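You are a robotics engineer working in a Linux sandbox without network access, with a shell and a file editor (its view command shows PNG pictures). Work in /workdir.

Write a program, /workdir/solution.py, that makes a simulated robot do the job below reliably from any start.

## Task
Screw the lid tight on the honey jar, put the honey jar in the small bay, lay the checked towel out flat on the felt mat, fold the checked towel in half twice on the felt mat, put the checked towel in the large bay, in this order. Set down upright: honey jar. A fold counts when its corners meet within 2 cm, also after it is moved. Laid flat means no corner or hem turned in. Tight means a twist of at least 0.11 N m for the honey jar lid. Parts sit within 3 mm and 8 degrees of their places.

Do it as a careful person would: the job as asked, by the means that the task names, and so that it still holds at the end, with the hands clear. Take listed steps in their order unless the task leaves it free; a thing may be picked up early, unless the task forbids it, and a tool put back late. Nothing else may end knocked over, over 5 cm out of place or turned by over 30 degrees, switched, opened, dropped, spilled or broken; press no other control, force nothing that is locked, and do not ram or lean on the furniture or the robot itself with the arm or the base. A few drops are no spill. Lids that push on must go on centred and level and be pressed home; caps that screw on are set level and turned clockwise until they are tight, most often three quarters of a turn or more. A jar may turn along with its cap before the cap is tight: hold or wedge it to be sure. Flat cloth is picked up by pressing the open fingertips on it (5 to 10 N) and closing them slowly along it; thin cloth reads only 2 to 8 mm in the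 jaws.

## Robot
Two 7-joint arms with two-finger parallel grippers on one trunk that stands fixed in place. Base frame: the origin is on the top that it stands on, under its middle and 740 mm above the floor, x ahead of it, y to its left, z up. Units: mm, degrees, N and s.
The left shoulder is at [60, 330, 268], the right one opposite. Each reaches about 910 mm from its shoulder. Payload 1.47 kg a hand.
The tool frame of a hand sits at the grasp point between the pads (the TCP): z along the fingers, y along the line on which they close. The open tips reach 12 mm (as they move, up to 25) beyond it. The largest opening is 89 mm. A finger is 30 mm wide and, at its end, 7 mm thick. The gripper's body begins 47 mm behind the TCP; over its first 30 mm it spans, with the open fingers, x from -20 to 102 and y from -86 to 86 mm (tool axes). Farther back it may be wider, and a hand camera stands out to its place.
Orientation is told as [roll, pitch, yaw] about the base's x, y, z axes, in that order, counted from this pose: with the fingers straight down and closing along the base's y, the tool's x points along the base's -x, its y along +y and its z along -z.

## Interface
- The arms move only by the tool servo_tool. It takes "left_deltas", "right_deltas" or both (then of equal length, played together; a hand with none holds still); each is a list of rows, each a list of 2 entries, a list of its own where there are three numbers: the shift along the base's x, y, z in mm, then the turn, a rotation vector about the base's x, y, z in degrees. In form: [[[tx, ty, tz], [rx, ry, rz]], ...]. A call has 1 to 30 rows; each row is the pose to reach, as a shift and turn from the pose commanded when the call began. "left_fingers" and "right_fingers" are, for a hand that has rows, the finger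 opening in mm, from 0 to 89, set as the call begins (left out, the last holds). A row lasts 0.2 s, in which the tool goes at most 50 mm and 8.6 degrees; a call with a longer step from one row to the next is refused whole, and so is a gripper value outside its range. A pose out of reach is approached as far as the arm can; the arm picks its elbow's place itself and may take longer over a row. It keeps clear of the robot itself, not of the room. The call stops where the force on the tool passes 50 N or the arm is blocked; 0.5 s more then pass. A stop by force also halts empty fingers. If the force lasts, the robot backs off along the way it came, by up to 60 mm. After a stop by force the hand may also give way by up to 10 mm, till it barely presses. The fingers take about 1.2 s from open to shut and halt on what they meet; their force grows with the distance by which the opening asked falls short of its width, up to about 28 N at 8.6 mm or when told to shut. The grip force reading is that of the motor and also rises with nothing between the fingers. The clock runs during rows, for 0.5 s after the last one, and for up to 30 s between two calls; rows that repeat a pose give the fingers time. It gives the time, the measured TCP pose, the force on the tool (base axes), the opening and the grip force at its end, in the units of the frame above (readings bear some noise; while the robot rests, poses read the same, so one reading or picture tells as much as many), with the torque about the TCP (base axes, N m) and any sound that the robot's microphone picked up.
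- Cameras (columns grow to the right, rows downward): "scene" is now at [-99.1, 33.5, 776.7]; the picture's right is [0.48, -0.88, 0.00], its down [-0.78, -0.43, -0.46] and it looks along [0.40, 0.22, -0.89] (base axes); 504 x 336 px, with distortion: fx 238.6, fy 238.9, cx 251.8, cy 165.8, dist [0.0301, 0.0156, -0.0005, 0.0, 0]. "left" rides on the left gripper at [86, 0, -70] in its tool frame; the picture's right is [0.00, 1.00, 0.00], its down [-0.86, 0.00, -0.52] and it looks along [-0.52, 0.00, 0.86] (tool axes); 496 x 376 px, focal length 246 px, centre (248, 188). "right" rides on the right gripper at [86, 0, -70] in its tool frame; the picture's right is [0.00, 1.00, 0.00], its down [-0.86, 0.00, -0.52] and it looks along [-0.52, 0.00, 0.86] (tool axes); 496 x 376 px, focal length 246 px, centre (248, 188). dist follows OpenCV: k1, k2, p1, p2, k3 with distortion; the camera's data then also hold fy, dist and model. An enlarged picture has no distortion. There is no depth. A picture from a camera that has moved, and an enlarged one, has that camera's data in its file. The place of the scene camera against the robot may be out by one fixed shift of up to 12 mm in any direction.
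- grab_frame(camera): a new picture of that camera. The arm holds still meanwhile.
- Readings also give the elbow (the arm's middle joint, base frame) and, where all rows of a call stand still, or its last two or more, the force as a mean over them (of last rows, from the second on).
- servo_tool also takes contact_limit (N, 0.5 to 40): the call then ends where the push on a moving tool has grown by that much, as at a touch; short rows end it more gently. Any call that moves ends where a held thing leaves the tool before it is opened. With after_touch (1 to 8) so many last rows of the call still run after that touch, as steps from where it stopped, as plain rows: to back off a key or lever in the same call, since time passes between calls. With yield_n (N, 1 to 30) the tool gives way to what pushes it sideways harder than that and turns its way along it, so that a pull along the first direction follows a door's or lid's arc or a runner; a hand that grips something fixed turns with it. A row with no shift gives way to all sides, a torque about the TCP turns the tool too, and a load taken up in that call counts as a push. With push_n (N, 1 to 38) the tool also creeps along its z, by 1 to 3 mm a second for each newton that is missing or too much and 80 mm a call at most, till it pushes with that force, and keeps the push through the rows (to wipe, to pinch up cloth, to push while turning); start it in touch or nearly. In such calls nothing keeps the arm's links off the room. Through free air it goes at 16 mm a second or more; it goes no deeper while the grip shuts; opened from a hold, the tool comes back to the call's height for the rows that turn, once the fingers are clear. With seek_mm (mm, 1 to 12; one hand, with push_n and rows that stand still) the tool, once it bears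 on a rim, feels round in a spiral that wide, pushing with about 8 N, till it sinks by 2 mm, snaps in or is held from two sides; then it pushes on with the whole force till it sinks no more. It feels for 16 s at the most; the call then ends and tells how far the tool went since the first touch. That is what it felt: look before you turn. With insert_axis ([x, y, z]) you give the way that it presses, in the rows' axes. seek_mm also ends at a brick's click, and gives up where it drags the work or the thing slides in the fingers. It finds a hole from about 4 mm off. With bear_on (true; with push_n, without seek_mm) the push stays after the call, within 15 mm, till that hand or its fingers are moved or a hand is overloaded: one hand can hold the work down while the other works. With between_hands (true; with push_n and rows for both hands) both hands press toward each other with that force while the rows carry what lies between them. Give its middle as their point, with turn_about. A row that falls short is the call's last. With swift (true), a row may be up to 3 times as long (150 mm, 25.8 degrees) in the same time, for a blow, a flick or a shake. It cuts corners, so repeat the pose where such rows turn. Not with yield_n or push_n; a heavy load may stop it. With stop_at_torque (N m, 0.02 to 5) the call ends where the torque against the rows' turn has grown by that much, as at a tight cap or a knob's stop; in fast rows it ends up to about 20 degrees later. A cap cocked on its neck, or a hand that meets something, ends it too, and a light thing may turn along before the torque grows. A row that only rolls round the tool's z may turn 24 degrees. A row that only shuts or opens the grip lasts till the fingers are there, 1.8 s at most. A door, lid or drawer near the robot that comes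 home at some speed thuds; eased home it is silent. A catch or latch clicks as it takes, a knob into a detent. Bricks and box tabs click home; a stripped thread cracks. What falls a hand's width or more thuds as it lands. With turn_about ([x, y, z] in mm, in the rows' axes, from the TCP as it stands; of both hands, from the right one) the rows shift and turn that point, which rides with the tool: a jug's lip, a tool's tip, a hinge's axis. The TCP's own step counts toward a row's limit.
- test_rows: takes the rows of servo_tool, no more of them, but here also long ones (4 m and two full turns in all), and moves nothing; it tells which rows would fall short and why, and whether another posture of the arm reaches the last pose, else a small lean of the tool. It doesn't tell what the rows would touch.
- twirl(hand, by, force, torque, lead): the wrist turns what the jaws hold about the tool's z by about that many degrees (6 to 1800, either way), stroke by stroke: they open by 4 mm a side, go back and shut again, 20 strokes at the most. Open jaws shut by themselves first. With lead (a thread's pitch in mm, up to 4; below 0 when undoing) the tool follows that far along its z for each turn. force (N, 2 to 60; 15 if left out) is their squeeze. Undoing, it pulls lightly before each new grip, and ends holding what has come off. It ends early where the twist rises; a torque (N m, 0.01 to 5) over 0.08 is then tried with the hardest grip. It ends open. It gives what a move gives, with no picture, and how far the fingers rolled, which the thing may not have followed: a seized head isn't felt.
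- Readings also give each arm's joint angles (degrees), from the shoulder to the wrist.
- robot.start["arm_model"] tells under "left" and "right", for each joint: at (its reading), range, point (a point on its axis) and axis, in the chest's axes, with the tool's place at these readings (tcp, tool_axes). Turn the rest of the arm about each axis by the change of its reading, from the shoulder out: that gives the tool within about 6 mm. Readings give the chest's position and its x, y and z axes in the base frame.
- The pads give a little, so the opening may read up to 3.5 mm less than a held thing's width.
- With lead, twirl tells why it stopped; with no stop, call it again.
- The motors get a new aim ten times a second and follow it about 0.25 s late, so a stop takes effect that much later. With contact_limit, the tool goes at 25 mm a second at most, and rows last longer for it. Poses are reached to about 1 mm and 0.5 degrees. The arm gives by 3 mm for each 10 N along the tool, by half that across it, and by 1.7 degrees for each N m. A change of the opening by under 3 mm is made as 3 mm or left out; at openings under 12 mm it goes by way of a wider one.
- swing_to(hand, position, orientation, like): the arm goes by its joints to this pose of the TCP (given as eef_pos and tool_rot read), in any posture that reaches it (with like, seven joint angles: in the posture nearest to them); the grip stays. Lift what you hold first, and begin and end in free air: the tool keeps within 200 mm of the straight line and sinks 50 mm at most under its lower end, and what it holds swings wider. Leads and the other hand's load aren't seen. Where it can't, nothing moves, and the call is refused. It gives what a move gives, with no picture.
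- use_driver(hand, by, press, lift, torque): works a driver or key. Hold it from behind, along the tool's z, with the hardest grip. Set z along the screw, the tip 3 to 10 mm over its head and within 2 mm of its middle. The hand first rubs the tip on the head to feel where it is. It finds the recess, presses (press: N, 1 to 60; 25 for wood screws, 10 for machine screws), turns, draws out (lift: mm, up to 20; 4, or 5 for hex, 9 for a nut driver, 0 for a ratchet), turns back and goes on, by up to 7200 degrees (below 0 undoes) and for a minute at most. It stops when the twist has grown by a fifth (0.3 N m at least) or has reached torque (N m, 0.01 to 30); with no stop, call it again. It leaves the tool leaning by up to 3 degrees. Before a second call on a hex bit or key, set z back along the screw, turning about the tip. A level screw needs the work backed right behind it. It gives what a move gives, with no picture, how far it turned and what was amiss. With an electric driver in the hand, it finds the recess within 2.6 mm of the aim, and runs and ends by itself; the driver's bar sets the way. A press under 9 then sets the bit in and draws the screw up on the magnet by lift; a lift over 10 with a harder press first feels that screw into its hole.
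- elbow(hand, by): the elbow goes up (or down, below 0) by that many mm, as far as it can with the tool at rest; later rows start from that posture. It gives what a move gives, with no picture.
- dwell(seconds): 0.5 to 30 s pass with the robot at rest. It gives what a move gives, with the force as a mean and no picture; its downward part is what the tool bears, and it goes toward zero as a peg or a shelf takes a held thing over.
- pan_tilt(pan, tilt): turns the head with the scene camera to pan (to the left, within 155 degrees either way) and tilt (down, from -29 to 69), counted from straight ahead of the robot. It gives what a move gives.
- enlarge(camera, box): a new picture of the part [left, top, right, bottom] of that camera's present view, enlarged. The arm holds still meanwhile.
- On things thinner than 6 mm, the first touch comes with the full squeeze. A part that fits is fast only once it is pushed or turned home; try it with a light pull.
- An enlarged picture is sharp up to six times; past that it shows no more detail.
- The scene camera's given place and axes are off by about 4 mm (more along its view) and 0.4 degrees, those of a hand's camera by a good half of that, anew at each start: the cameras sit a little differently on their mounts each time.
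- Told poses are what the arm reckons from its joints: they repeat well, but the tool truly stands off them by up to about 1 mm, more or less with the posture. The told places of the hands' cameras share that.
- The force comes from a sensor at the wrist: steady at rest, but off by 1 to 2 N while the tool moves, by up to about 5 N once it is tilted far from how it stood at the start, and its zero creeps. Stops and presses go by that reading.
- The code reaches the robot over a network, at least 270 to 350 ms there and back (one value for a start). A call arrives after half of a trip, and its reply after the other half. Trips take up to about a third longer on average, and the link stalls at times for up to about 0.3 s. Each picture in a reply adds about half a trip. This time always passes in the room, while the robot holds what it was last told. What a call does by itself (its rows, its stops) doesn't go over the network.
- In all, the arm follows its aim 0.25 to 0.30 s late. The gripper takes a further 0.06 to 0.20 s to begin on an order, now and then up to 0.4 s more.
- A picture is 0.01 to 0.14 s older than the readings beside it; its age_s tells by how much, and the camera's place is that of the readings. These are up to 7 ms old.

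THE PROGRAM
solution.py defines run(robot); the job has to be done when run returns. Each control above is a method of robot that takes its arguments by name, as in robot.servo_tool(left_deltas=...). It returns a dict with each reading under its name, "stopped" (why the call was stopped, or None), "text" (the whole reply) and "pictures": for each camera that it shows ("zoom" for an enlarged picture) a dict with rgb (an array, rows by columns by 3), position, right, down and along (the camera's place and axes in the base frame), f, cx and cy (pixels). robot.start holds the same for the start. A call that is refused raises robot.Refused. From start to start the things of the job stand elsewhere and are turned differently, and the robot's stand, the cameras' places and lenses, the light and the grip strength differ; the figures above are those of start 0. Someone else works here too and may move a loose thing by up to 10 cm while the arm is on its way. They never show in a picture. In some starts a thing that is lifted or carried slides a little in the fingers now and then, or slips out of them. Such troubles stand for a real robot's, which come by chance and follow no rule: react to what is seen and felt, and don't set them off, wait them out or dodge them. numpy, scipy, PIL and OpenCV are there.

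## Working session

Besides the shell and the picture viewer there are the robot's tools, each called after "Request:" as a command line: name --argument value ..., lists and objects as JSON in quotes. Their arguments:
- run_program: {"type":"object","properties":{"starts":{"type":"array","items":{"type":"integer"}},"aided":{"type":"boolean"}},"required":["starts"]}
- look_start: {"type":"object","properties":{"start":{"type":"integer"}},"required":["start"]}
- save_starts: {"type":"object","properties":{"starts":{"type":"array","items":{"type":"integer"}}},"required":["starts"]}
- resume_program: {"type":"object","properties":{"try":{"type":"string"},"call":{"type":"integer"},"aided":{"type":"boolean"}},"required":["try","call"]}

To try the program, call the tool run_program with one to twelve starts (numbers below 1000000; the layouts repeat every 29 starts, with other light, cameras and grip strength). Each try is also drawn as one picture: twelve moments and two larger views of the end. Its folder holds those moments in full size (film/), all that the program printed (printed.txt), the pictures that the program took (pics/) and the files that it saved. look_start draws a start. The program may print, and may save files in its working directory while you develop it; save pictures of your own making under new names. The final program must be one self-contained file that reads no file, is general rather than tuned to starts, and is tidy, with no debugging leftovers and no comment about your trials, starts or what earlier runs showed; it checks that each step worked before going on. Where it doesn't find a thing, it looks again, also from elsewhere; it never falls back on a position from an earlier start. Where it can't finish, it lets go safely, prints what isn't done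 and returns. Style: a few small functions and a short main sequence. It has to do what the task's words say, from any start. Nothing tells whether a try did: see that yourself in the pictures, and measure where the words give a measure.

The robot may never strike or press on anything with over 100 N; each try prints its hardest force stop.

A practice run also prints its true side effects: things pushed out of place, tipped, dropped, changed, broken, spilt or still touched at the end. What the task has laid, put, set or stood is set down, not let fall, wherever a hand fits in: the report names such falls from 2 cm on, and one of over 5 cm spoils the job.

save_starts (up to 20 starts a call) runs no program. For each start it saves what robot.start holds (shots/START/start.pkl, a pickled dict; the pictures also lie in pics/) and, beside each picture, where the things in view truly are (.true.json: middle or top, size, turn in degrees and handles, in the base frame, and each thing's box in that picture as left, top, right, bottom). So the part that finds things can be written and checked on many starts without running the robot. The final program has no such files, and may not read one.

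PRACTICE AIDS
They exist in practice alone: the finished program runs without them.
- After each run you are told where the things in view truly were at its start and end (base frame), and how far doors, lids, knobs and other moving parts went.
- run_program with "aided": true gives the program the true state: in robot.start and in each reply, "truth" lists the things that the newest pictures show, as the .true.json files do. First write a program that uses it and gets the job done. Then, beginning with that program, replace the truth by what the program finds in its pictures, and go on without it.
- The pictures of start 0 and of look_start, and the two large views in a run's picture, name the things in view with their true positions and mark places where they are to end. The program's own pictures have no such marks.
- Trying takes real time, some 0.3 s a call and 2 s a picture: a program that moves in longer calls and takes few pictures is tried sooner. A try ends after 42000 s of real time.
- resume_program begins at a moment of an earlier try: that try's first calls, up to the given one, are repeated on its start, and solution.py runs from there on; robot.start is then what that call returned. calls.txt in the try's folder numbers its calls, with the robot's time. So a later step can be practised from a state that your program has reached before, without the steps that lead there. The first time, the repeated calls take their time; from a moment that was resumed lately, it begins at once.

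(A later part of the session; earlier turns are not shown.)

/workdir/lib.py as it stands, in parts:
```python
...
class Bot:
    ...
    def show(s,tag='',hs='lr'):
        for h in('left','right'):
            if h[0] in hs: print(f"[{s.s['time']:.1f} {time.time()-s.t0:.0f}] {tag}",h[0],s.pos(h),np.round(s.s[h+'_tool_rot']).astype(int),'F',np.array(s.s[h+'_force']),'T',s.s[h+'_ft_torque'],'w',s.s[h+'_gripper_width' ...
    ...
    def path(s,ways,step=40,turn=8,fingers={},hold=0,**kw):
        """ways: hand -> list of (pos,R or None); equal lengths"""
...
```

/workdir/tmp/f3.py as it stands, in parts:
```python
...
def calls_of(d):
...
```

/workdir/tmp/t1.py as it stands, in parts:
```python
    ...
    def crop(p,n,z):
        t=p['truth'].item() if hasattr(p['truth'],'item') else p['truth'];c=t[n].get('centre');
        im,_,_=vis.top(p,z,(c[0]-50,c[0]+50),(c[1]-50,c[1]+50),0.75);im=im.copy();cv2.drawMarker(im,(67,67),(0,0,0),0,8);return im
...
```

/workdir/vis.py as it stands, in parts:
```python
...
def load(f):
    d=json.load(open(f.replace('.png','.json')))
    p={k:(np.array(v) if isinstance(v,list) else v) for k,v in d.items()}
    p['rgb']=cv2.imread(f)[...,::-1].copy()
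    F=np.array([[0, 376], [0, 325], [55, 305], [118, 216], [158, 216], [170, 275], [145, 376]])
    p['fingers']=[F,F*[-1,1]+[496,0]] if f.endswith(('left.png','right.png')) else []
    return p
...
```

Request:
run_program --starts '[78,56,58,59,60,61,62,63,67,74,80,65]' --aided true

```text
start 78: the program ran to its end; ended at 624 s after 307 calls; force stops 0; side effects: none; picture: runs/071_start78/film.png
truly, at the start (base frame, mm): honey jar middle [362.0, -256.0, 31.0], turned -84.0 degrees; honey jar lid middle [268.0, -283.0, 6.0], turned -29.0 degrees; small bay top [477.0, 535.0, 6.0], turned 90.0 degrees; checked towel middle [276.0, 119.0, 26.0], its own corners [[146.0, 82.0, 4.0], [232.0, 179.0, 4.0], [394.0, 146.0, 4.0], [351.0, 1.0, 4.0]], 27% lying open; felt mat top [315.0, 110.0, 3.0], turned 90.0 degrees; large bay top [280.0, 535.0, 6.0], turned 90.0 degrees; gift tray middle [325.0, 535.0, 20.0], turned -90.0 degrees
truly, at the end (base frame, mm): honey jar middle [475.0, 533.0, 37.0], turned -77.0 degrees; honey jar lid middle [475.0, 533.0, 64.0], turned 66.0 degrees; small bay top [477.0, 535.0, 6.0], turned 90.0 degrees; checked towel middle [280.0, 535.0, 10.0], its own corners [[181.0, 627.0, 7.0], [157.0, 585.0, 16.0], [168.0, 598.0, 7.0], [181.0, 621.0, 9.0]], 28% lying open; felt mat top [315.0, 110.0, 3.0], turned 90.0 degrees; large bay top [280.0, 535.0, 6.0], turned 90.0 degrees; gift tray middle [325.0, 535.0, 20.0], turned -90.0 degrees
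The job is done.

start 56: the program ran to its end; ended at 980 s after 474 calls; force stops 0; side effects: none; picture: runs/071_start56/film.png
truly, at the start (base frame, mm): honey jar middle [133.0, -249.0, 31.0], turned 158.0 degrees; honey jar lid middle [255.0, -190.0, 6.0], turned -171.0 degrees; small bay top [477.0, 585.0, 6.0], turned 90.0 degrees; checked towel middle [371.0, 226.0, 23.0], its own corners [[299.0, 95.0, 4.0], [307.0, 245.0, 4.0], [454.0, 269.0, 4.0], [518.0, 165.0, 4.0]], 29% lying open; felt mat top [315.0, 160.0, 3.0], turned 90.0 degrees; large bay top [280.0, 585.0, 6.0], turned 90.0 degrees; gift tray middle [325.0, 585.0, 20.0], turned -90.0 degrees
truly, at the end (base frame, mm): honey jar middle [478.0, 586.0, 37.0], turned 169.0 degrees; honey jar lid middle [478.0, 586.0, 64.0], turned -67.0 degrees; small bay top [477.0, 585.0, 6.0], turned 90.0 degrees; checked towel middle [302.0, 590.0, 10.0], its own corners [[194.0, 673.0, 11.0], [189.0, 658.0, 12.0], [196.0, 667.0, 7.0], [208.0, 678.0, 14.0]], 27% lying open; felt mat top [315.0, 160.0, 3.0], turned 90.0 degrees; large bay top [280.0, 585.0, 6.0], turned 90.0 degrees; gift tray middle [325.0, 585.0, 20.0], turned -90.0 degrees
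The job is done.

start 58: the program ran to its end; ended at 520 s after 252 calls; force stops 0; side effects: none; picture: runs/071_start58/film.png
truly, at the start (base frame, mm): honey jar middle [308.0, -256.0, 31.0], turned 144.0 degrees; honey jar lid middle [220.0, -149.0, 6.0], turned -164.0 degrees; small bay top [427.0, 635.0, 6.0], turned 90.0 degrees; checked towel middle [311.0, 246.0, 26.0], its own corners [[180.0, 213.0, 10.0], [265.0, 282.0, 4.0], [422.0, 248.0, 7.0], [371.0, 202.0, 22.0]], 28% lying open; felt mat top [265.0, 210.0, 3.0], turned 90.0 degrees; large bay top [230.0, 635.0, 6.0], turned 90.0 degrees; gift tray middle [275.0, 635.0, 20.0], turned -90.0 degrees
truly, at the end (base frame, mm): honey jar middle [428.0, 635.0, 37.0], turned 169.0 degrees; honey jar lid middle [428.0, 635.0, 64.0], turned -43.0 degrees; small bay top [427.0, 635.0, 6.0], turned 90.0 degrees; checked towel middle [254.0, 633.0, 15.0], its own corners [[143.0, 718.0, 9.0], [185.0, 708.0, 7.0], [160.0, 715.0, 7.0], [143.0, 716.0, 7.0]], 24% lying open; felt mat top [265.0, 210.0, 3.0], turned 90.0 degrees; large bay top [230.0, 635.0, 6.0], turned 90.0 degrees; gift tray middle [275.0, 635.0, 20.0], turned -90.0 degrees
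The job is done.

start 59: the program ran to its end; ended at 489 s after 237 calls; force stops 1, the hardest at 59 N; side effects: none; picture: runs/071_start59/film.png
truly, at the start (base frame, mm): honey jar middle [455.0, -221.0, 31.0], turned 24.0 degrees; honey jar lid middle [311.0, -265.0, 6.0], turned -162.0 degrees; small bay top [427.0, 535.0, 6.0], turned 90.0 degrees; checked towel middle [233.0, 183.0, 25.0], its own corners [[122.0, 91.0, 6.0], [175.0, 202.0, 4.0], [320.0, 235.0, 4.0], [378.0, 124.0, 4.0]], 28% lying open; felt mat top [265.0, 110.0, 3.0], turned 90.0 degrees; gift tray middle [275.0, 535.0, 20.0], turned -90.0 degrees
truly, at the end (base frame, mm): honey jar middle [429.0, 533.0, 37.0], turned 52.0 degrees; honey jar lid middle [429.0, 533.0, 64.0], turned -35.0 degrees; small bay top [427.0, 535.0, 6.0], turned 90.0 degrees; checked towel middle [245.0, 534.0, 10.0], its own corners [[147.0, 619.0, 16.0], [149.0, 619.0, 7.0], [138.0, 591.0, 11.0], [139.0, 619.0, 7.0]], 26% lying open; felt mat top [265.0, 110.0, 3.0], turned 90.0 degrees; large bay top [230.0, 535.0, 6.0], turned 90.0 degrees; gift tray middle [275.0, 535.0, 20.0], turned -90.0 degrees
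The job is done.

start 60: the program ran to its end; ended at 604 s after 302 calls; force stops 0; side effects: none; picture: runs/071_start60/film.png
truly, at the start (base frame, mm): honey jar middle [203.0, -225.0, 31.0], turned -80.0 degrees; honey jar lid middle [373.0, -234.0, 6.0], turned 128.0 degrees; small bay top [427.0, 535.0, 6.0], turned 90.0 degrees; checked towel middle [244.0, 157.0, 24.0], its own corners [[109.0, 134.0, 12.0], [196.0, 207.0, 4.0], [356.0, 174.0, 4.0], [263.0, 82.0, 14.0]], 27% lying open; felt mat top [265.0, 110.0, 3.0], turned 90.0 degrees; large bay top [230.0, 535.0, 6.0], turned 90.0 degrees; gift tray middle [275.0, 535.0, 20.0], turned -90.0 degrees
truly, at the end (base frame, mm): honey jar middle [430.0, 533.0, 37.0], turned 26.0 degrees; honey jar lid middle [430.0, 533.0, 64.0], turned -23.0 degrees; small bay top [427.0, 535.0, 6.0], turned 90.0 degrees; checked towel middle [248.0, 532.0, 10.0], its own corners [[137.0, 600.0, 10.0], [144.0, 618.0, 12.0], [143.0, 623.0, 15.0], [149.0, 609.0, 7.0]], 26% lying open; felt mat top [265.0, 110.0, 3.0], turned 90.0 degrees; large bay top [230.0, 535.0, 6.0], turned 90.0 degrees; gift tray middle [275.0, 535.0, 20.0], turned -90.0 degrees
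The job is done.

start 61: the program ran to its end; ended at 192 s after 93 calls; force stops 0; side effects: gift jar was dropped, not set down; picture: runs/071_start61/film.png
truly, at the start (base frame, mm): honey jar middle [442.0, -174.0, 31.0], turned -157.0 degrees; honey jar lid middle [188.0, -174.0, 6.0], turned -61.0 degrees; small bay top [477.0, 585.0, 6.0], turned 90.0 degrees; checked towel middle [339.0, 221.0, 26.0], its own corners [[237.0, 115.0, 5.0], [281.0, 251.0, 4.0], [437.0, 284.0, 4.0], [399.0, 149.0, 22.0]], 25% lying open; felt mat top [315.0, 160.0, 3.0], turned 90.0 degrees; large bay top [280.0, 585.0, 6.0], turned 90.0 degrees; gift tray middle [325.0, 585.0, 20.0], turned -90.0 degrees
truly, at the end (base frame, mm): honey jar middle [303.0, -194.0, 25.0], turned 132.0 degrees; honey jar lid middle [283.0, -212.0, 25.0], turned -48.0 degrees; small bay top [477.0, 585.0, 6.0], turned 90.0 degrees; checked towel middle [339.0, 221.0, 26.0], its own corners [[237.0, 115.0, 5.0], [281.0, 251.0, 4.0], [437.0, 284.0, 4.0], [399.0, 149.0, 22.0]], 25% lying open; felt mat top [315.0, 160.0, 3.0], turned 90.0 degrees
Not done: putting the jar in the small bay; folding the towel and putting it in the large bay

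start 62: the program ran to its end; ended at 550 s after 262 calls; force stops 0; side effects: none; picture: runs/071_start62/film.png
truly, at the start (base frame, mm): honey jar middle [177.0, -198.0, 31.0], turned 28.0 degrees; honey jar lid middle [354.0, -243.0, 6.0], turned 29.0 degrees; small bay top [477.0, 585.0, 6.0], turned 90.0 degrees; checked towel middle [368.0, 128.0, 25.0], its own corners [[231.0, 103.0, 11.0], [325.0, 172.0, 4.0], [457.0, 140.0, 4.0], [394.0, 41.0, 4.0]], 25% lying open; felt mat top [315.0, 160.0, 3.0], turned 90.0 degrees; large bay top [280.0, 585.0, 6.0], turned 90.0 degrees
truly, at the end (base frame, mm): honey jar middle [480.0, 583.0, 37.0], turned 39.0 degrees; honey jar lid middle [480.0, 583.0, 64.0], turned 122.0 degrees; small bay top [477.0, 585.0, 6.0], turned 90.0 degrees; checked towel middle [306.0, 578.0, 14.0], its own corners [[217.0, 647.0, 8.0], [207.0, 646.0, 9.0], [187.0, 632.0, 8.0], [191.0, 638.0, 7.0]], 25% lying open; felt mat top [315.0, 160.0, 3.0], turned 90.0 degrees; large bay top [280.0, 585.0, 6.0], turned 90.0 degrees; gift tray middle [325.0, 585.0, 20.0], turned -90.0 degrees
The job is done.

start 63: the program ran to its end; ended at 510 s after 247 calls; force stops 0; side effects: none; picture: runs/071_start63/film.png
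truly, at the start (base frame, mm): honey jar middle [412.0, -234.0, 31.0], turned -64.0 degrees; honey jar lid middle [390.0, -146.0, 6.0], turned -106.0 degrees; small bay top [477.0, 585.0, 6.0], turned 90.0 degrees; checked towel middle [347.0, 233.0, 24.0], its own corners [[257.0, 125.0, 4.0], [292.0, 246.0, 4.0], [417.0, 311.0, 22.0], [489.0, 189.0, 4.0]], 27% lying open; felt mat top [315.0, 160.0, 3.0], turned 90.0 degrees; large bay top [280.0, 585.0, 6.0], turned 90.0 degrees
truly, at the end (base frame, mm): honey jar middle [477.0, 584.0, 37.0], turned -26.0 degrees; honey jar lid middle [477.0, 584.0, 64.0], turned 30.0 degrees; small bay top [477.0, 585.0, 6.0], turned 90.0 degrees; checked towel middle [300.0, 580.0, 10.0], its own corners [[206.0, 676.0, 7.0], [193.0, 646.0, 7.0], [189.0, 651.0, 9.0], [197.0, 671.0, 8.0]], 28% lying open; felt mat top [315.0, 160.0, 3.0], turned 90.0 degrees; large bay top [280.0, 585.0, 6.0], turned 90.0 degrees; gift tray middle [325.0, 585.0, 20.0], turned -90.0 degrees
The job is done.

start 67: the program ran to its end; ended at 547 s after 264 calls; force stops 0; side effects: none; picture: runs/071_start67/film.png
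truly, at the start (base frame, mm): honey jar middle [185.0, -224.0, 31.0], turned 149.0 degrees; honey jar lid middle [430.0, -226.0, 6.0], turned -54.0 degrees; small bay top [477.0, 585.0, 6.0], turned 90.0 degrees; checked towel middle [293.0, 192.0, 25.0], its own corners [[167.0, 142.0, 12.0], [238.0, 237.0, 4.0], [385.0, 206.0, 4.0], [381.0, 105.0, 4.0]], 25% lying open; felt mat top [315.0, 160.0, 3.0], turned 90.0 degrees; large bay top [280.0, 585.0, 6.0], turned 90.0 degrees; gift tray middle [325.0, 585.0, 20.0], turned -90.0 degrees
truly, at the end (base frame, mm): honey jar middle [476.0, 586.0, 37.0], turned 174.0 degrees; honey jar lid middle [476.0, 586.0, 64.0], turned 72.0 degrees; small bay top [477.0, 585.0, 6.0], turned 90.0 degrees; checked towel middle [290.0, 583.0, 10.0], its own corners [[179.0, 655.0, 9.0], [180.0, 658.0, 13.0], [179.0, 661.0, 15.0], [188.0, 662.0, 7.0]], 27% lying open; felt mat top [315.0, 160.0, 3.0], turned 90.0 degrees; large bay top [280.0, 585.0, 6.0], turned 90.0 degrees; gift tray middle [325.0, 585.0, 20.0], turned -90.0 degrees
The job is done.

start 74: the program ran to its end; ended at 676 s after 327 calls; force stops 0; side effects: none; picture: runs/071_start74/film.png
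truly, at the start (base frame, mm): honey jar middle [323.0, -274.0, 31.0], turned -44.0 degrees; honey jar lid middle [96.0, -224.0, 6.0], turned -103.0 degrees; small bay top [377.0, 535.0, 6.0], turned 90.0 degrees; checked towel middle [185.0, 184.0, 26.0], its own corners [[104.0, 80.0, 5.0], [138.0, 209.0, 4.0], [267.0, 272.0, 4.0], [229.0, 126.0, 26.0]], 21% lying open; felt mat top [215.0, 110.0, 3.0], turned 90.0 degrees; gift tray middle [225.0, 535.0, 20.0], turned -90.0 degrees
truly, at the end (base frame, mm): honey jar middle [377.0, 535.0, 37.0], turned -19.0 degrees; honey jar lid middle [377.0, 535.0, 64.0], turned 19.0 degrees; small bay top [377.0, 535.0, 6.0], turned 90.0 degrees; checked towel middle [198.0, 524.0, 10.0], its own corners [[93.0, 609.0, 11.0], [73.0, 584.0, 8.0], [93.0, 597.0, 7.0], [114.0, 624.0, 7.0]], 29% lying open; felt mat top [215.0, 110.0, 3.0], turned 90.0 degrees; large bay top [180.0, 535.0, 6.0], turned 90.0 degrees; gift tray middle [225.0, 535.0, 20.0], turned -90.0 degrees
The job is done.

start 80: the program ran to its end; ended at 500 s after 244 calls; force stops 0; side effects: none; picture: runs/071_start80/film.png
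truly, at the start (base frame, mm): honey jar middle [299.0, -147.0, 31.0], turned -149.0 degrees; honey jar lid middle [187.0, -107.0, 6.0], turned 35.0 degrees; small bay top [477.0, 685.0, 6.0], turned 90.0 degrees; checked towel middle [308.0, 206.0, 26.0], its own corners [[177.0, 171.0, 6.0], [269.0, 247.0, 4.0], [426.0, 249.0, 6.0], [408.0, 105.0, 4.0]], 25% lying open; felt mat top [315.0, 260.0, 3.0], turned 90.0 degrees; large bay top [280.0, 685.0, 6.0], turned 90.0 degrees; gift tray middle [325.0, 685.0, 20.0], turned -90.0 degrees
truly, at the end (base frame, mm): honey jar middle [478.0, 684.0, 37.0], turned -121.0 degrees; honey jar lid middle [478.0, 684.0, 64.0], turned 164.0 degrees; small bay top [477.0, 685.0, 6.0], turned 90.0 degrees; checked towel middle [294.0, 678.0, 15.0], its own corners [[183.0, 749.0, 9.0], [219.0, 757.0, 7.0], [193.0, 768.0, 7.0], [184.0, 744.0, 8.0]], 24% lying open; felt mat top [315.0, 260.0, 3.0], turned 90.0 degrees; large bay top [280.0, 685.0, 6.0], turned 90.0 degrees; gift tray middle [325.0, 685.0, 20.0], turned -90.0 degrees
The job is done.

start 65: the program ran to its end; ended at 478 s after 242 calls; force stops 0; side effects: none; picture: runs/071_start65/film.png
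truly, at the start (base frame, mm): honey jar middle [369.0, -211.0, 31.0], turned -61.0 degrees; honey jar lid middle [178.0, -250.0, 6.0], turned 34.0 degrees; small bay top [427.0, 535.0, 6.0], turned 90.0 degrees; checked towel middle [274.0, 190.0, 26.0], its own corners [[141.0, 126.0, 8.0], [233.0, 227.0, 4.0], [380.0, 228.0, 4.0], [352.0, 51.0, 4.0]], 26% lying open; felt mat top [265.0, 110.0, 3.0], turned 90.0 degrees; gift tray middle [275.0, 535.0, 20.0], turned -90.0 degrees
truly, at the end (base frame, mm): honey jar middle [427.0, 532.0, 37.0], turned -35.0 degrees; honey jar lid middle [427.0, 532.0, 64.0], turned 158.0 degrees; small bay top [427.0, 535.0, 6.0], turned 90.0 degrees; checked towel middle [258.0, 535.0, 15.0], its own corners [[153.0, 613.0, 11.0], [168.0, 611.0, 7.0], [151.0, 618.0, 7.0], [159.0, 613.0, 9.0]], 24% lying open; felt mat top [265.0, 110.0, 3.0], turned 90.0 degrees; large bay top [230.0, 535.0, 6.0], turned 90.0 degrees; gift tray middle [275.0, 535.0, 20.0], turned -90.0 degrees
The job is done.
```

```bash
cd /workdir; cat > tmp/f4.py <<'E'
import sys,glob,os,numpy as np,itertools;sys.path.insert(0,'/workdir/tmp')
from f3 import calls_of
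run=sys.argv[1];only=sys.argv[2:]
spread=lambda C:max(np.linalg.norm((a-b)[:2]) for a,b in itertools.combinations(C,2))
for d in sorted(glob.glob(f'/workdir/runs/{run}_start*')):
    if only and d.split('start')[-1] not in only:continue
    calls=calls_of(d)
    print('==',d.split('start')[-1],[l for l in open(d+'/log.txt') if 'VARIANT' in l][0][12:].strip().replace("'",''),calls[-1]['h'].split()[1:3])
    for i in [k for k,c in enumerate(calls) if 'release<fold_lengthwise' in c['h']]:
        C0=calls[i]['C'];order=sorted(range(4),key=lambda k:(-(C0[k,1]>C0[:,1].mean()).astype(int),-C0[k,2]))
        for j,c in enumerate(calls[i:],i):
            for n in c['notes']:
                if n.startswith(('hems','crease','packet','clamp','fold_and','stopped','! st')):
                    X=c['C'][order];print('  ',c['h'].split()[0],' '.join(n.split())[:62].ljust(50),str(X.tolist()).replace(' ',''),'S=%.0f'%spread(X) if n.startswith(('packet','clamp')) else '')
            if any(n.startswith('fold_and') for n in c['notes']):break
E
python3 tmp/f4.py 071
```

```text
== 56 {slack: 45} ['t=978.8', 'r=3228']
   #409 hems 2.9                                           [[596,234,-23],[588,235,-28],[600,-204,-2],[592,-205,-18]] 
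   #413 crease [451.1 15.2] 439.1430584157258              [[596,234,-23],[588,235,-28],[600,-204,-2],[592,-205,-18]] 
   #438 packet on the mat [399.7 95.8] [191. 244.3] 0.8737257894036738 [[501,33,4],[494,1,4],[486,-16,11],[485,-16,4]] S=52
   #462 clamp 3.5                                          [[501,34,4],[493,5,4],[478,-11,12],[478,-11,4]] S=51
   #474 packet in the large bay [302.6 587.5] [236.1 175.8] 0.93001178 [[208,678,14],[194,673,11],[196,667,7],[189,658,12]] S=28
== 58 {hang: 15, last: -45, bias: 5, slack: 45} ['t=519.0', 'r=2046']
   #187 hems 2.7                                           [[542,241,-10],[538,242,-11],[550,-208,0],[543,-208,-11]] 
   #191 crease [400.4 15.3] 389.4148365490935              [[542,241,-10],[538,242,-11],[550,-208,0],[543,-208,-11]] 
   #216 packet on the mat [396.6 117.7] [176.7 233.9] 0.92795381398810 [[487,27,3],[475,17,6],[488,18,12],[488,17,4]] S=16
   #240 clamp 5.1                                          [[485,31,4],[474,24,8],[477,48,16],[478,34,8]] S=24
   #252 packet in the large bay [253. 628.6] [236.2 173.5] 0.827115227 [[143,718,9],[143,716,7],[185,708,7],[160,715,7]] S=43
== 59 {hang: 45, last: -22, bias: -3, low: 17, slack: 45} ['t=488.0', 'r=1852']
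   #172 hems 2.9                                           [[545,244,-8],[537,244,-16],[535,-198,-28],[531,-198,-31]] 
   #176 crease [401.4 15.4] 390.4066715998057              [[545,244,-8],[537,244,-16],[535,-198,-28],[531,-198,-31]] 
   #201 packet on the mat [399.6 39.4] [168.3 239.3] 0.954618479295860 [[463,-46,5],[477,-57,4],[482,-63,8],[465,-61,4]] S=25
   #225 clamp 3.5                                          [[463,-40,6],[476,-53,4],[478,-53,15],[459,-54,6]] S=20
   #237 packet in the large bay [245.2 531.8] [236. 165.4] 0.950776558 [[147,619,16],[139,619,7],[149,619,7],[138,591,11]] S=30
== 60 {lag: 2, slack: 45} ['t=603.3', 'r=2093']
   #237 hems 10.8                                          [[549,244,0],[547,238,-3],[548,-201,-15],[541,-205,-18]] 
   #241 crease [401. 15.2] 390.99417118037934              [[550,244,-1],[547,238,-4],[548,-201,-15],[541,-205,-18]] 
   #266 packet on the mat [391.5 38.3] [180.3 241.5] 0.95082641319927 [[482,-55,4],[475,-56,5],[475,-65,9],[469,-67,6]] S=18
   #290 clamp 3.6                                          [[481,-45,4],[474,-47,5],[463,-55,12],[460,-58,7]] S=25
   #302 packet in the large bay [244.2 525.5] [240.2 178.4] 0.90384994 [[143,623,15],[144,618,12],[149,609,7],[137,600,10]] S=24
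== 61 {slack: 45} ['t=192.3', 'r=227']
== 62 {hang: 15, last: -45, bias: 5, slack: 45} ['t=549.6', 'r=2051']
   #197 hems 2.5                                           [[595,238,-8],[591,243,-13],[597,-209,-14],[590,-204,-16]] 
   #201 crease [451.7 15.2] 440.7375162207127              [[595,238,-9],[591,242,-13],[597,-209,-14],[590,-204,-17]] 
   #226 packet on the mat [394.2 93. ] [177.7 247.8] 0.922373893058298 [[486,17,4],[473,-10,4],[491,-10,5],[485,-10,4]] S=30
   #250 clamp 3.1                                          [[485,21,6],[471,-5,4],[479,4,9],[475,-1,5]] S=30
   #262 packet in the large bay [304.3 567.2] [250.2 166.1] 0.85949372 [[207,646,9],[187,632,8],[217,647,8],[191,638,7]] S=34
== 63 {hang: 45, last: -22, bias: -3, low: 17, slack: 45} ['t=509.7', 'r=1940']
   #182 hems 2.8                                           [[594,239,-10],[593,241,-11],[597,-211,-2],[594,-211,-8]] 
   #186 crease [450.7 15.3] 436.6568329799849              [[594,239,-10],[593,241,-11],[597,-211,-2],[595,-211,-8]] 
   #211 packet on the mat [395.8 91.6] [192.7 248.5] 0.903964295676986 [[496,14,7],[485,-4,4],[476,-21,8],[478,-22,4]] S=40
   #235 clamp 3.6                                          [[493,24,7],[483,4,4],[468,-8,9],[469,-11,4]] S=42
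   #247 packet in the large bay [300.6 573.3] [238.6 186.1] 0.88061035 [[206,676,7],[197,671,8],[193,646,7],[189,651,9]] S=33
== 65 {jut: 27, bias: -2, slack: 45} ['t=477.1', 'r=1809']
   #177 hems 3.0                                           [[546,236,-16],[541,237,-21],[552,-201,-16],[548,-205,-22]] 
   #181 crease [404.3 15.1] 390.33048590645274             [[546,236,-16],[540,237,-21],[552,-201,-16],[548,-205,-22]] 
   #206 packet on the mat [394.4 40.9] [179.7 237. ] 0.931521913180833 [[478,-51,4],[475,-55,5],[492,-61,12],[492,-63,1]] S=19
   #230 clamp 4.1                                          [[468,-30,4],[464,-33,5],[477,-37,13],[479,-42,4]] S=17
   #242 packet in the large bay [251.8 527.9] [231.5 164.6] 0.92157877 [[153,613,11],[159,613,9],[168,611,7],[151,618,7]] S=18
== 67 {lag: 2, slack: 45} ['t=546.2', 'r=2095']
   #199 hems 2.9                                           [[599,243,-6],[596,240,-6],[598,-205,-6],[590,-208,-11]] 
   #203 crease [450.6 14.9] 437.5575085839736              [[599,243,-6],[596,240,-6],[598,-205,-6],[590,-208,-11]] 
   #228 packet on the mat [386.3 98.5] [180.9 241.3] 0.929647436620077 [[466,-2,4],[462,-3,5],[481,-4,7],[474,-11,4]] S=19
   #252 clamp 4.1                                          [[467,7,4],[462,5,5],[471,10,9],[465,4,6]] S=10
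   #264 packet in the large bay [287.4 581.1] [233.3 164. ] 0.94749643 [[179,661,15],[180,658,13],[188,662,7],[179,655,9]] S=11
== 74 {slack: 45} ['t=675.1', 'r=2631']
   #262 hems 2.7                                           [[488,245,-4],[500,233,-23],[494,-204,-9],[495,-212,-8]] 
   #266 crease [349.8 15.6] 335.81910940987746             [[488,245,-4],[500,233,-23],[494,-204,-9],[495,-212,-8]] 
   #291 packet on the mat [348.6 50.7] [189.5 246. ] 0.907697942353582 [[435,-48,4],[451,-19,1],[435,-59,4],[438,-64,5]] S=47
   #315 clamp 12.4                                         [[430,-40,4],[449,-12,1],[417,-51,4],[418,-51,6]] S=50
   #327 packet in the large bay [197.7 527.2] [249.1 188.9] 0.87261149 [[93,609,11],[114,624,7],[73,584,8],[93,597,7]] S=57
== 78 {slack: 45} ['t=623.4', 'r=2256']
   #242 hems 2.9                                           [[594,237,-14],[592,236,-15],[594,-207,-11],[591,-207,-14]] 
   #246 crease [449.1 15.4] 434.06198180877647             [[594,237,-14],[592,236,-15],[594,-207,-11],[591,-207,-14]] 
   #271 packet on the mat [390.6 38.6] [180.7 243.1] 0.944385008238410 [[487,-36,5],[478,-52,4],[483,-65,6],[474,-72,4]] S=38
   #295 clamp 11.7                                         [[483,-38,6],[474,-51,4],[464,-64,8],[457,-71,4]] S=42
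   #307 packet in the large bay [277.3 536.8] [241.3 188.1] 0.88441347 [[181,621,9],[181,627,7],[168,598,7],[157,585,16]] S=48
== 80 {lag: 18, slack: 45} ['t=499.8', 'r=1872']
   #179 hems 2.7                                           [[597,242,-9],[595,239,-9],[597,-208,-1],[594,-211,-6]] 
   #183 crease [450.5 14.9] 437.5421937556151              [[597,242,-9],[595,239,-9],[597,-208,-1],[594,-211,-7]] 
   #208 packet on the mat [384.3 116.6] [182.1 236.7] 0.93013858755904 [[467,22,4],[458,20,5],[476,14,9],[477,11,5]] S=21
   #232 clamp 4.6                                          [[466,28,4],[456,26,6],[465,21,11],[466,19,8]] S=12
   #244 packet in the large bay [289.2 678.6] [223.7 183.9] 0.85072156 [[183,749,9],[184,744,8],[219,757,7],[193,768,7]] S=37
```

```bash
cd /workdir && cat > tmp/show.py <<'E'
import sys,glob,json,cv2,numpy as np
# show.py out run scale cols starts -- who:cam[:nth] ...
out,run,scale,cols=sys.argv[1],sys.argv[2],float(sys.argv[3]),int(sys.argv[4]);k=sys.argv.index('--');starts=sys.argv[5:k];specs=sys.argv[k+1:]
tiles=[]
for s in starts:
    F=[(f,json.load(open(f)).get('who',[''])) for f in sorted(glob.glob(f'/workdir/runs/{run}_start{s}/my/*.json'))]
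    for sp in specs:
        who,cam,*n=sp.split(':');n=int(n[0]) if n else -1
        m=[f for f,w in F if who in '<'.join(w) and cam in f.split('/')[-1]]
        try:f=m[n]
        except IndexError:tiles.append(np.zeros((int(376*scale),int(496*scale),3),np.uint8));continue
        im=cv2.resize(cv2.imread(f.replace('.json','.png')),(int(496*scale),int(376*scale)),interpolation=cv2.INTER_AREA)
        cv2.putText(im,s+' '+f.split('/')[-1][:-5],(3,14),0,.45,(0,255,255),1);tiles.append(im)
while len(tiles)%cols:tiles.append(np.zeros_like(tiles[0]))
cv2.imwrite(out,np.vstack([np.hstack(tiles[i:i+cols]) for i in range(0,len(tiles),cols)]))
E
python3 tmp/show.py tmp/a.png 071 0.9 4 78 67 58 -- overview\<fold_across:zoom:-2 overview\<fold_across:zoom:-1 fold_across:right see_side:left; N=60 python3 tmp/f3.py 071 78 67 58 | cut -c1-170 | grep -v "clamp_h\|pinch_fr\|press"
```

```text
== 58 {'hang': 15, 'last': -45, 'bias': 5, 'slack': 45}
#180 carry<car [[541,242,-10],[537,243,-11],[547,-211,-1],[538,-211,-13]] 24 {l:(2.3,[400,231,33]),r:(2.7,[400,-201,32])}
#181 release<f [[541,242,-10],[538,243,-11],[547,-211,0],[538,-211,-13]] 17 {l:(23.8,[400,232,32]),r:(24.2,[402,-200,33])}
#182 rise<rele [[541,242,-10],[538,243,-11],[547,-211,0],[539,-211,-12]] 8 {l:(23.8,[400,231,78]),r:(24.2,[401,-200,77])}
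#188 withdraw< [[542,241,-10],[538,242,-11],[550,-208,0],[543,-208,-12]] 13 {l:(23.8,[400,232,141])}
#191 look<pinc [[542,241,-10],[538,242,-11],[550,-208,0],[543,-208,-11]] 13 {} crease [400.4  15.3] 389.4148365490935
#195 nip<pinch [[533,236,2],[531,237,1],[530,-204,6],[529,-204,1]] 19 {l:(2.7,[399,14,30])}
#196 rise<nip [[533,236,2],[531,237,1],[530,-203,6],[529,-203,1]] 26 {l:(2.7,[397,16,39])}
#197 pinch_cre [[532,234,2],[531,235,1],[530,-202,6],[529,-202,1]] 26 {l:(2.7,[394,16,39])}
#198 carry_fol [[556,35,56],[547,29,35],[552,-52,53],[557,-27,52]] 249 {l:(2.7,[384,10,260]),r:(2.7,[542,0,247])}
#199 carry_fol [[496,-57,55],[482,-67,32],[486,-127,48],[493,-99,48]] 246 {l:(2.7,[316,-75,254]),r:(2.7,[475,-84,243])}
#200 overview< [[496,-55,54],[482,-67,32],[486,-130,49],[493,-102,48]] 246 {}
#201 overview< [[496,-56,55],[482,-66,32],[487,-127,48],[493,-100,48]] 246 {}
#202 carry_fol [[487,27,3],[474,16,6],[487,17,12],[487,17,4]] 50 {l:(2.7,[316,217,42]),r:(2.3,[475,214,32])}
#203 overview< [[487,27,3],[474,16,6],[488,17,12],[487,17,4]] 50 {}
#205 slip_off< [[487,27,3],[475,17,6],[488,18,12],[488,17,4]] 44 {r:(13.3,[475,215,34])}
#216 look<sear [[487,27,3],[475,17,6],[488,18,12],[488,17,4]] 32 {} packet on the mat [396.6 117.7] [176.7 233.9] 0.9279538139881077
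#220 look<see_ [[487,27,3],[475,17,6],[488,18,12],[488,17,4]] 32 {} side [array([303.6, 218.2]), array([468.6, 233.2])]
#227 nip<pinch [[485,27,4],[473,17,8],[477,23,13],[478,22,8]] 40 {r:(8.2,[319,212,34])}
#228 rise<nip [[485,27,4],[473,18,8],[477,26,13],[478,25,8]] 41 {r:(3.5,[319,210,44])}
#229 clamp_pac [[485,31,4],[474,23,8],[477,34,13],[478,31,8]] 88 {r:(3.5,[320,197,93])}
#230 clamp_pac [[485,31,4],[474,24,8],[477,35,13],[478,32,8]] 89 {l:(69.8,[399,246,57])}
#232 clamp_pac [[485,31,4],[474,24,8],[478,49,15],[478,34,7]] 88 {l:(69.8,[404,184,50])}
#233 clamp_pac [[485,31,4],[474,24,8],[477,48,15],[478,34,8]] 50 {r:(3.5,[319,211,49])}
#239 clamp_pac [[485,31,4],[474,24,8],[477,48,16],[478,34,8]] 64 {l:(5.1,[404,185,50])}
#240 clamp_pac [[485,31,4],[474,24,8],[477,48,16],[478,34,8]] 64 {} clamp 5.1
== 67 {'lag': 2, 'slack': 45}
#192 carry<car [[597,247,-3],[595,242,-4],[595,-209,-7],[586,-211,-12]] 24 {l:(2.9,[450,231,32]),r:(2.3,[451,-201,33])}
#193 release<f [[597,246,-4],[595,241,-5],[594,-209,-7],[586,-211,-12]] 19 {l:(23.5,[451,231,32]),r:(23.5,[451,-201,32])}
#194 rise<rele [[597,246,-3],[595,241,-4],[594,-209,-7],[586,-211,-12]] 14 {l:(24.1,[450,231,76]),r:(23.5,[450,-201,77])}
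#203 look<pinc [[599,243,-6],[596,240,-6],[598,-205,-6],[590,-208,-11]] 14 {} crease [450.6  14.9] 437.5575085839736
#207 nip<pinch [[579,236,5],[578,234,3],[576,-202,4],[572,-204,1]] 18 {l:(2.9,[449,13,30])}
#209 pinch_cre [[579,235,5],[578,233,3],[576,-202,3],[573,-204,1]] 26 {l:(2.9,[446,15,39])}
#210 carry_fol [[590,47,44],[583,47,41],[600,-13,54],[593,-14,42]] 255 {l:(2.9,[435,16,268]),r:(2.3,[592,-1,243])}
#211 carry_fol [[474,-63,40],[465,-63,37],[487,-123,49],[476,-124,37]] 250 {l:(2.9,[319,-93,262]),r:(2.3,[475,-108,238])}
#212 overview< [[474,-70,40],[465,-70,36],[485,-129,48],[475,-130,38]] 250 {}
#213 overview< [[474,-66,40],[464,-66,36],[485,-127,48],[476,-128,38]] 250 {}
#214 carry_fol [[466,-2,4],[461,-3,5],[481,-5,7],[474,-12,4]] 46 {l:(2.9,[319,201,42]),r:(2.3,[474,187,28])}
#217 slip_off< [[466,-2,4],[462,-3,5],[481,-4,7],[474,-11,4]] 35 {r:(13.6,[475,186,29])}
#228 look<sear [[466,-2,4],[462,-3,5],[481,-4,7],[474,-11,4]] 29 {} packet on the mat [386.3  98.5] [180.9 241.3] 0.929647436620077
#232 look<see_ [[466,-2,4],[462,-3,5],[481,-4,7],[474,-11,4]] 29 {} side [array([296.3, 205. ]), array([470.3, 214. ])]
#239 nip<pinch [[466,-2,4],[461,-3,5],[471,-1,9],[464,-7,6]] 30 {r:(12.8,[314,197,32])}
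#240 rise<nip [[466,-2,4],[462,-3,5],[471,0,9],[464,-6,6]] 36 {r:(12.5,[314,195,41])}
#241 clamp_pac [[467,6,4],[462,4,5],[472,8,9],[465,1,6]] 85 {r:(12.5,[314,182,91])}
#244 clamp_pac [[467,7,4],[462,5,5],[471,12,9],[465,5,6]] 86 {l:(70.5,[400,171,50])}
#245 clamp_pac [[467,7,4],[462,5,5],[471,11,9],[465,4,6]] 46 {r:(12.5,[314,196,47])}
#251 clamp_pac [[467,7,4],[462,5,5],[471,10,9],[465,4,6]] 65 {l:(4.1,[400,171,50])}
#252 clamp_pac [[467,7,4],[462,5,5],[471,10,9],[465,4,6]] 65 {} clamp 4.1
== 78 {'slack': 45}
#235 carry<car [[595,242,-6],[593,241,-7],[591,-213,-9],[588,-212,-11]] 24 {l:(2.9,[449,233,33]),r:(2.9,[449,-202,32])}
#236 release<f [[593,242,-9],[591,241,-10],[591,-213,-9],[588,-212,-12]] 18 {l:(23.9,[450,233,33]),r:(23.7,[450,-202,32])}
#246 look<pinc [[594,237,-14],[592,236,-15],[594,-207,-11],[591,-207,-14]] 14 {} crease [449.1  15.4] 434.06198180877647
#250 nip<pinch [[585,231,2],[584,231,0],[587,-204,-1],[587,-205,-3]] 18 {l:(2.3,[444,14,29])}
#251 rise<nip [[585,231,2],[584,231,0],[586,-202,0],[587,-204,-3]] 27 {l:(2.3,[443,16,39])}
#252 pinch_cre [[585,231,2],[584,231,0],[585,-201,0],[586,-203,-2]] 27 {l:(2.3,[442,15,39])}
#253 carry_fol [[589,19,61],[585,19,39],[588,2,42],[571,25,34]] 255 {l:(2.3,[432,16,259]),r:(2.9,[591,0,243])}
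#254 carry_fol [[482,-139,58],[476,-131,35],[478,-160,37],[459,-130,31]] 252 {l:(2.3,[316,-145,254]),r:(2.9,[474,-160,239])}
#255 overview< [[483,-147,59],[476,-140,35],[476,-172,36],[459,-138,30]] 252 {}
#256 overview< [[482,-145,59],[476,-137,35],[477,-166,37],[459,-136,30]] 252 {}
#257 carry_fol [[487,-36,4],[477,-54,4],[482,-67,6],[473,-74,4]] 45 {l:(2.3,[316,142,42]),r:(2.9,[476,136,31])}
#258 overview< [[487,-36,4],[477,-53,4],[482,-67,6],[473,-73,4]] 45 {}
#260 slip_off< [[487,-36,5],[478,-52,4],[483,-65,6],[474,-72,4]] 39 {r:(13.5,[475,137,32])}
#271 look<sear [[487,-36,5],[478,-52,4],[483,-65,6],[474,-72,4]] 33 {} packet on the mat [390.6  38.6] [180.7 243.1] 0.9443850082384102
#275 look<see_ [[487,-36,5],[478,-52,4],[483,-65,6],[474,-72,4]] 33 {} side [array([303.6, 145.1]), array([468.6, 161.6])]
#282 nip<pinch [[483,-37,6],[473,-52,4],[464,-64,8],[457,-71,4]] 24 {r:(3.1,[319,137,33])}
#283 rise<nip [[483,-37,6],[474,-52,4],[464,-65,8],[457,-71,4]] 32 {r:(3.1,[320,136,44])}
#284 clamp_pac [[483,-37,6],[474,-51,5],[464,-64,8],[457,-71,4]] 81 {r:(3.1,[321,123,94])}
#288 clamp_pac [[483,-37,6],[474,-51,4],[464,-64,8],[457,-71,4]] 48 {r:(3.1,[320,136,49])}
#294 clamp_pac [[483,-38,6],[474,-51,4],[464,-64,8],[457,-71,4]] 68 {l:(11.7,[405,115,50])}
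#295 clamp_pac [[483,-38,6],[474,-51,4],[464,-64,8],[457,-71,4]] 68 {} clamp 11.7
```

View /workdir/tmp/a.png

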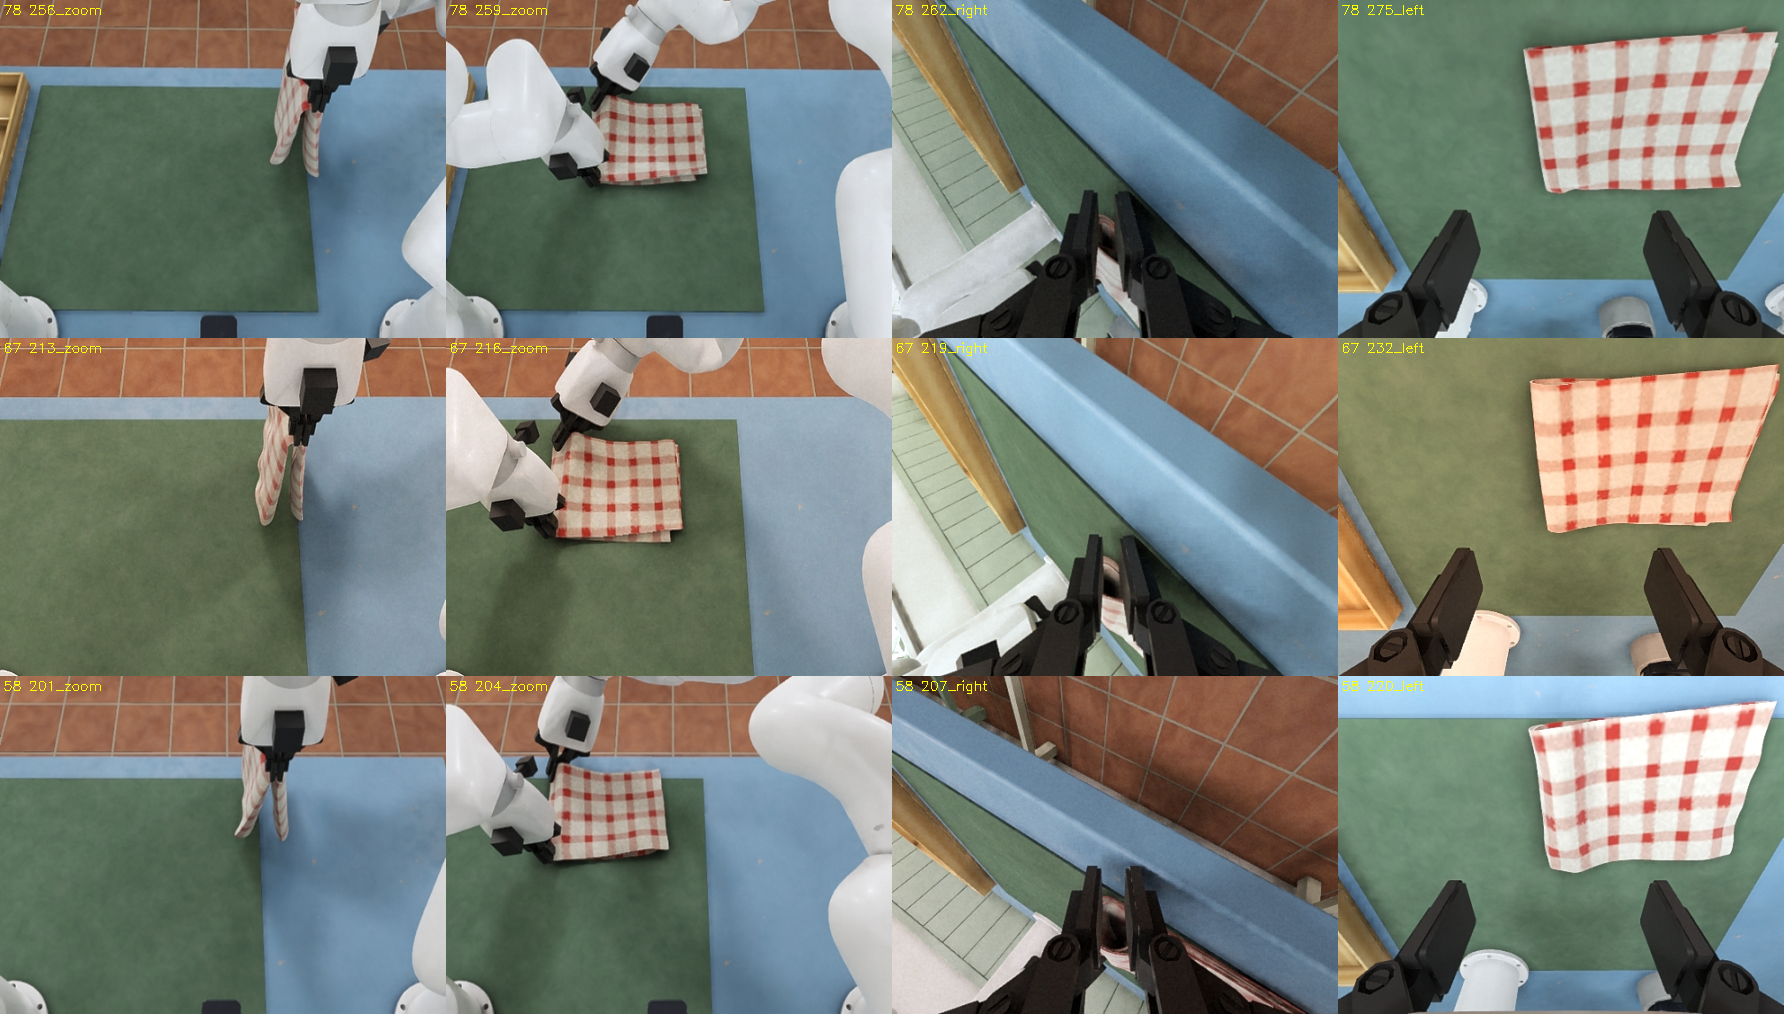

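```bash
cd /workdir && cat > tmp/crop.py <<'E'
import sys,glob,json,cv2,numpy as np
# crop.py out run cols scale x0 y0 x1 y1 spec starts...
out,run,cols,scale=sys.argv[1],sys.argv[2],int(sys.argv[3]),float(sys.argv[4]);x0,y0,x1,y1=map(int,sys.argv[5:9]);who,cam,*n=sys.argv[9].split(':');n=int(n[0]) if n else -1
tiles=[]
for s in sys.argv[10:]:
    m=[f for f in sorted(glob.glob(f'/workdir/runs/{run}_start{s}/my/*{cam}.json')) if who in '<'.join(json.load(open(f)).get('who',['']))]
    if not m:continue
    f=m[n];im=cv2.resize(cv2.imread(f.replace('.json','.png'))[y0:y1,x0:x1],None,fx=scale,fy=scale,interpolation=cv2.INTER_CUBIC)
    cv2.putText(im,s+' '+f.split('/')[-1][:-5],(3,14),0,.5,(0,255,255),1);tiles.append(im)
while len(tiles)%cols:tiles.append(np.zeros_like(tiles[0]))
cv2.imwrite(out,np.vstack([np.hstack(tiles[i:i+cols]) for i in range(0,len(tiles),cols)]))
E
python3 tmp/crop.py tmp/a.png 071 4 1.8 120 110 380 300 clamp_hems:right 78 56 63 74 62 58 67 80 65 60 59; python3 tmp/crop.py tmp/b.png 071 4 1.8 120 0 380 190 pinch_crease:left 78 56 63 74 62 58 67 80 65 60 59; for s in 56 63 74 62 80 65 60 59; do N=45 python3 tmp/f3.py 071 $s | grep -E "==|look<pinc|pinch_cre|carry_fol" | cut -c1-140; done
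```

```text
== 56 {'slack': 45}
#413 look<pinc [[596,234,-23],[588,235,-28],[600,-204,-2],[592,-205,-18]] 16 {} crease [451.1  15.2] 439.1430584157258
#419 pinch_cre [[598,225,-8],[592,226,-17],[589,-200,8],[588,-201,-7]] 29 {l:(4.5,[446,16,39])}
#420 carry_fol [[606,16,61],[603,9,41],[603,-25,43],[592,6,37]] 256 {l:(4.5,[435,16,260]),r:(2.9,[592,0,243])}
#421 carry_fol [[501,-93,59],[489,-98,35],[488,-131,38],[480,-110,31]] 251 {l:(4.5,[318,-93,254]),r:(2.9,[475,-109,238])}
#424 carry_fol [[501,33,4],[494,1,4],[485,-16,12],[485,-16,4]] 46 {l:(4.5,[317,193,41]),r:(2.9,[475,188,32])}
== 63 {'hang': 45, 'last': -22, 'bias': -3, 'low': 17, 'slack': 45}
#186 look<pinc [[594,239,-10],[593,241,-11],[597,-211,-2],[595,-211,-8]] 11 {} crease [450.7  15.3] 436.6568329799849
#192 pinch_cre [[583,231,2],[584,236,1],[577,-206,5],[577,-206,1]] 27 {l:(2.4,[443,15,38])}
#193 carry_fol [[604,18,70],[598,25,43],[591,0,38],[597,4,35]] 263 {l:(2.4,[433,18,260]),r:(2.4,[593,1,239])}
#194 carry_fol [[495,-87,66],[483,-76,39],[475,-115,33],[479,-112,31]] 258 {l:(2.4,[315,-94,255]),r:(2.4,[474,-110,235])}
#197 carry_fol [[496,14,7],[485,-4,4],[476,-21,8],[478,-22,4]] 42 {l:(2.4,[314,190,41]),r:(2.4,[474,182,28])}
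== 74 {'slack': 45}
#266 look<pinc [[488,245,-4],[500,233,-23],[494,-204,-9],[495,-212,-8]] 20 {} crease [349.8  15.6] 335.81910940987746
#272 pinch_cre [[475,240,5],[495,227,-4],[487,-201,0],[483,-207,1]] 26 {l:(2.1,[343,15,40])}
#273 carry_fol [[500,45,41],[507,37,62],[494,-14,44],[499,-45,43]] 255 {l:(2.1,[334,16,260]),r:(2.3,[491,0,243])}
#274 carry_fol [[435,-126,36],[444,-128,58],[431,-156,40],[438,-185,37]] 250 {l:(2.1,[267,-140,254]),r:(2.3,[424,-157,238])}
#277 carry_fol [[435,-48,4],[451,-19,1],[435,-60,4],[438,-64,5]] 45 {l:(2.1,[268,144,42]),r:(2.3,[426,140,29])}
== 62 {'hang': 15, 'last': -45, 'bias': 5, 'slack': 45}
#201 look<pinc [[595,238,-9],[591,242,-13],[597,-209,-14],[590,-204,-17]] 16 {} crease [451.7  15.2] 440.7375162207127
#207 pinch_cre [[584,229,1],[583,233,-1],[589,-200,-5],[587,-196,-7]] 29 {l:(2.0,[444,15,39])}
#208 carry_fol [[597,17,56],[590,14,34],[607,-14,51],[592,3,52]] 253 {l:(2.0,[434,10,259]),r:(2.5,[593,0,247])}
#209 carry_fol [[483,-87,51],[476,-89,30],[492,-120,48],[481,-104,50]] 249 {l:(2.0,[316,-102,255]),r:(2.5,[474,-110,243])}
#212 carry_fol [[486,17,4],[473,-10,4],[491,-10,5],[485,-10,4]] 51 {l:(2.0,[315,191,42]),r:(2.5,[475,188,32])}
== 80 {'lag': 18, 'slack': 45}
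#183 look<pinc [[597,242,-9],[595,239,-9],[597,-208,-1],[594,-211,-7]] 12 {} crease [450.5  14.9] 437.5421937556151
#189 pinch_cre [[583,236,4],[582,233,2],[563,-200,5],[561,-203,1]] 31 {l:(3.0,[445,15,40])}
#190 carry_fol [[599,36,44],[591,30,40],[604,-18,48],[610,-17,43]] 252 {l:(3.0,[435,16,251]),r:(2.3,[592,0,243])}
#191 carry_fol [[480,-54,40],[474,-56,36],[488,-107,44],[491,-107,39]] 248 {l:(3.0,[317,-69,247]),r:(2.3,[475,-85,239])}
#194 carry_fol [[467,22,4],[458,20,5],[475,14,9],[477,11,5]] 39 {l:(3.0,[317,208,42]),r:(2.3,[474,212,29])}
== 65 {'jut': 27, 'bias': -2, 'slack': 45}
#181 look<pinc [[546,236,-16],[540,237,-21],[552,-201,-16],[548,-205,-22]] 17 {} crease [404.3  15.1] 390.33048590645274
#187 pinch_cre [[538,226,2],[537,230,-6],[544,-195,4],[541,-199,-7]] 29 {l:(3.0,[397,16,39])}
#188 carry_fol [[550,29,45],[544,8,39],[558,-26,47],[560,-22,44]] 252 {l:(3.0,[387,17,259]),r:(3.0,[542,-1,243])}
#189 carry_fol [[485,-123,41],[482,-141,34],[491,-163,43],[495,-157,41]] 247 {l:(3.0,[320,-144,255]),r:(3.0,[475,-161,239])}
#192 carry_fol [[478,-52,4],[474,-56,5],[491,-62,12],[492,-65,1]] 44 {l:(3.0,[320,140,42]),r:(3.0,[474,135,31])}
== 60 {'lag': 2, 'slack': 45}
#241 look<pinc [[550,244,-1],[547,238,-4],[548,-201,-15],[541,-205,-18]] 14 {} crease [401.   15.2] 390.99417118037934
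#247 pinch_cre [[538,237,6],[537,232,2],[542,-194,-5],[536,-198,-10]] 27 {l:(2.5,[393,16,40])}
#248 carry_fol [[554,35,41],[544,32,40],[547,1,47],[540,2,36]] 254 {l:(2.5,[383,16,267]),r:(2.5,[543,0,244])}
#249 carry_fol [[484,-127,34],[474,-136,34],[480,-164,40],[468,-148,28]] 249 {l:(2.5,[315,-148,263]),r:(2.5,[474,-165,237])}
#252 carry_fol [[482,-55,4],[475,-56,5],[475,-65,10],[469,-67,6]] 40 {l:(2.5,[316,146,42]),r:(2.5,[476,134,30])}
== 59 {'hang': 45, 'last': -22, 'bias': -3, 'low': 17, 'slack': 45}
#176 look<pinc [[545,244,-8],[537,244,-16],[535,-198,-28],[531,-198,-31]] 14 {} crease [401.4  15.4] 390.4066715998057
#182 pinch_cre [[533,237,2],[534,237,0],[542,-194,-12],[541,-194,-15]] 29 {l:(2.9,[398,15,40])}
#183 carry_fol [[562,32,49],[551,33,30],[548,-9,46],[528,39,43]] 259 {l:(2.9,[388,19,260]),r:(2.9,[542,1,240])}
#184 carry_fol [[493,-126,42],[479,-121,23],[480,-149,43],[460,-115,38]] 252 {l:(2.9,[320,-144,254]),r:(2.9,[474,-160,234])}
#187 carry_fol [[462,-45,5],[477,-57,4],[482,-62,8],[465,-61,4]] 44 {l:(2.9,[320,140,42]),r:(2.9,[475,133,29])}
```

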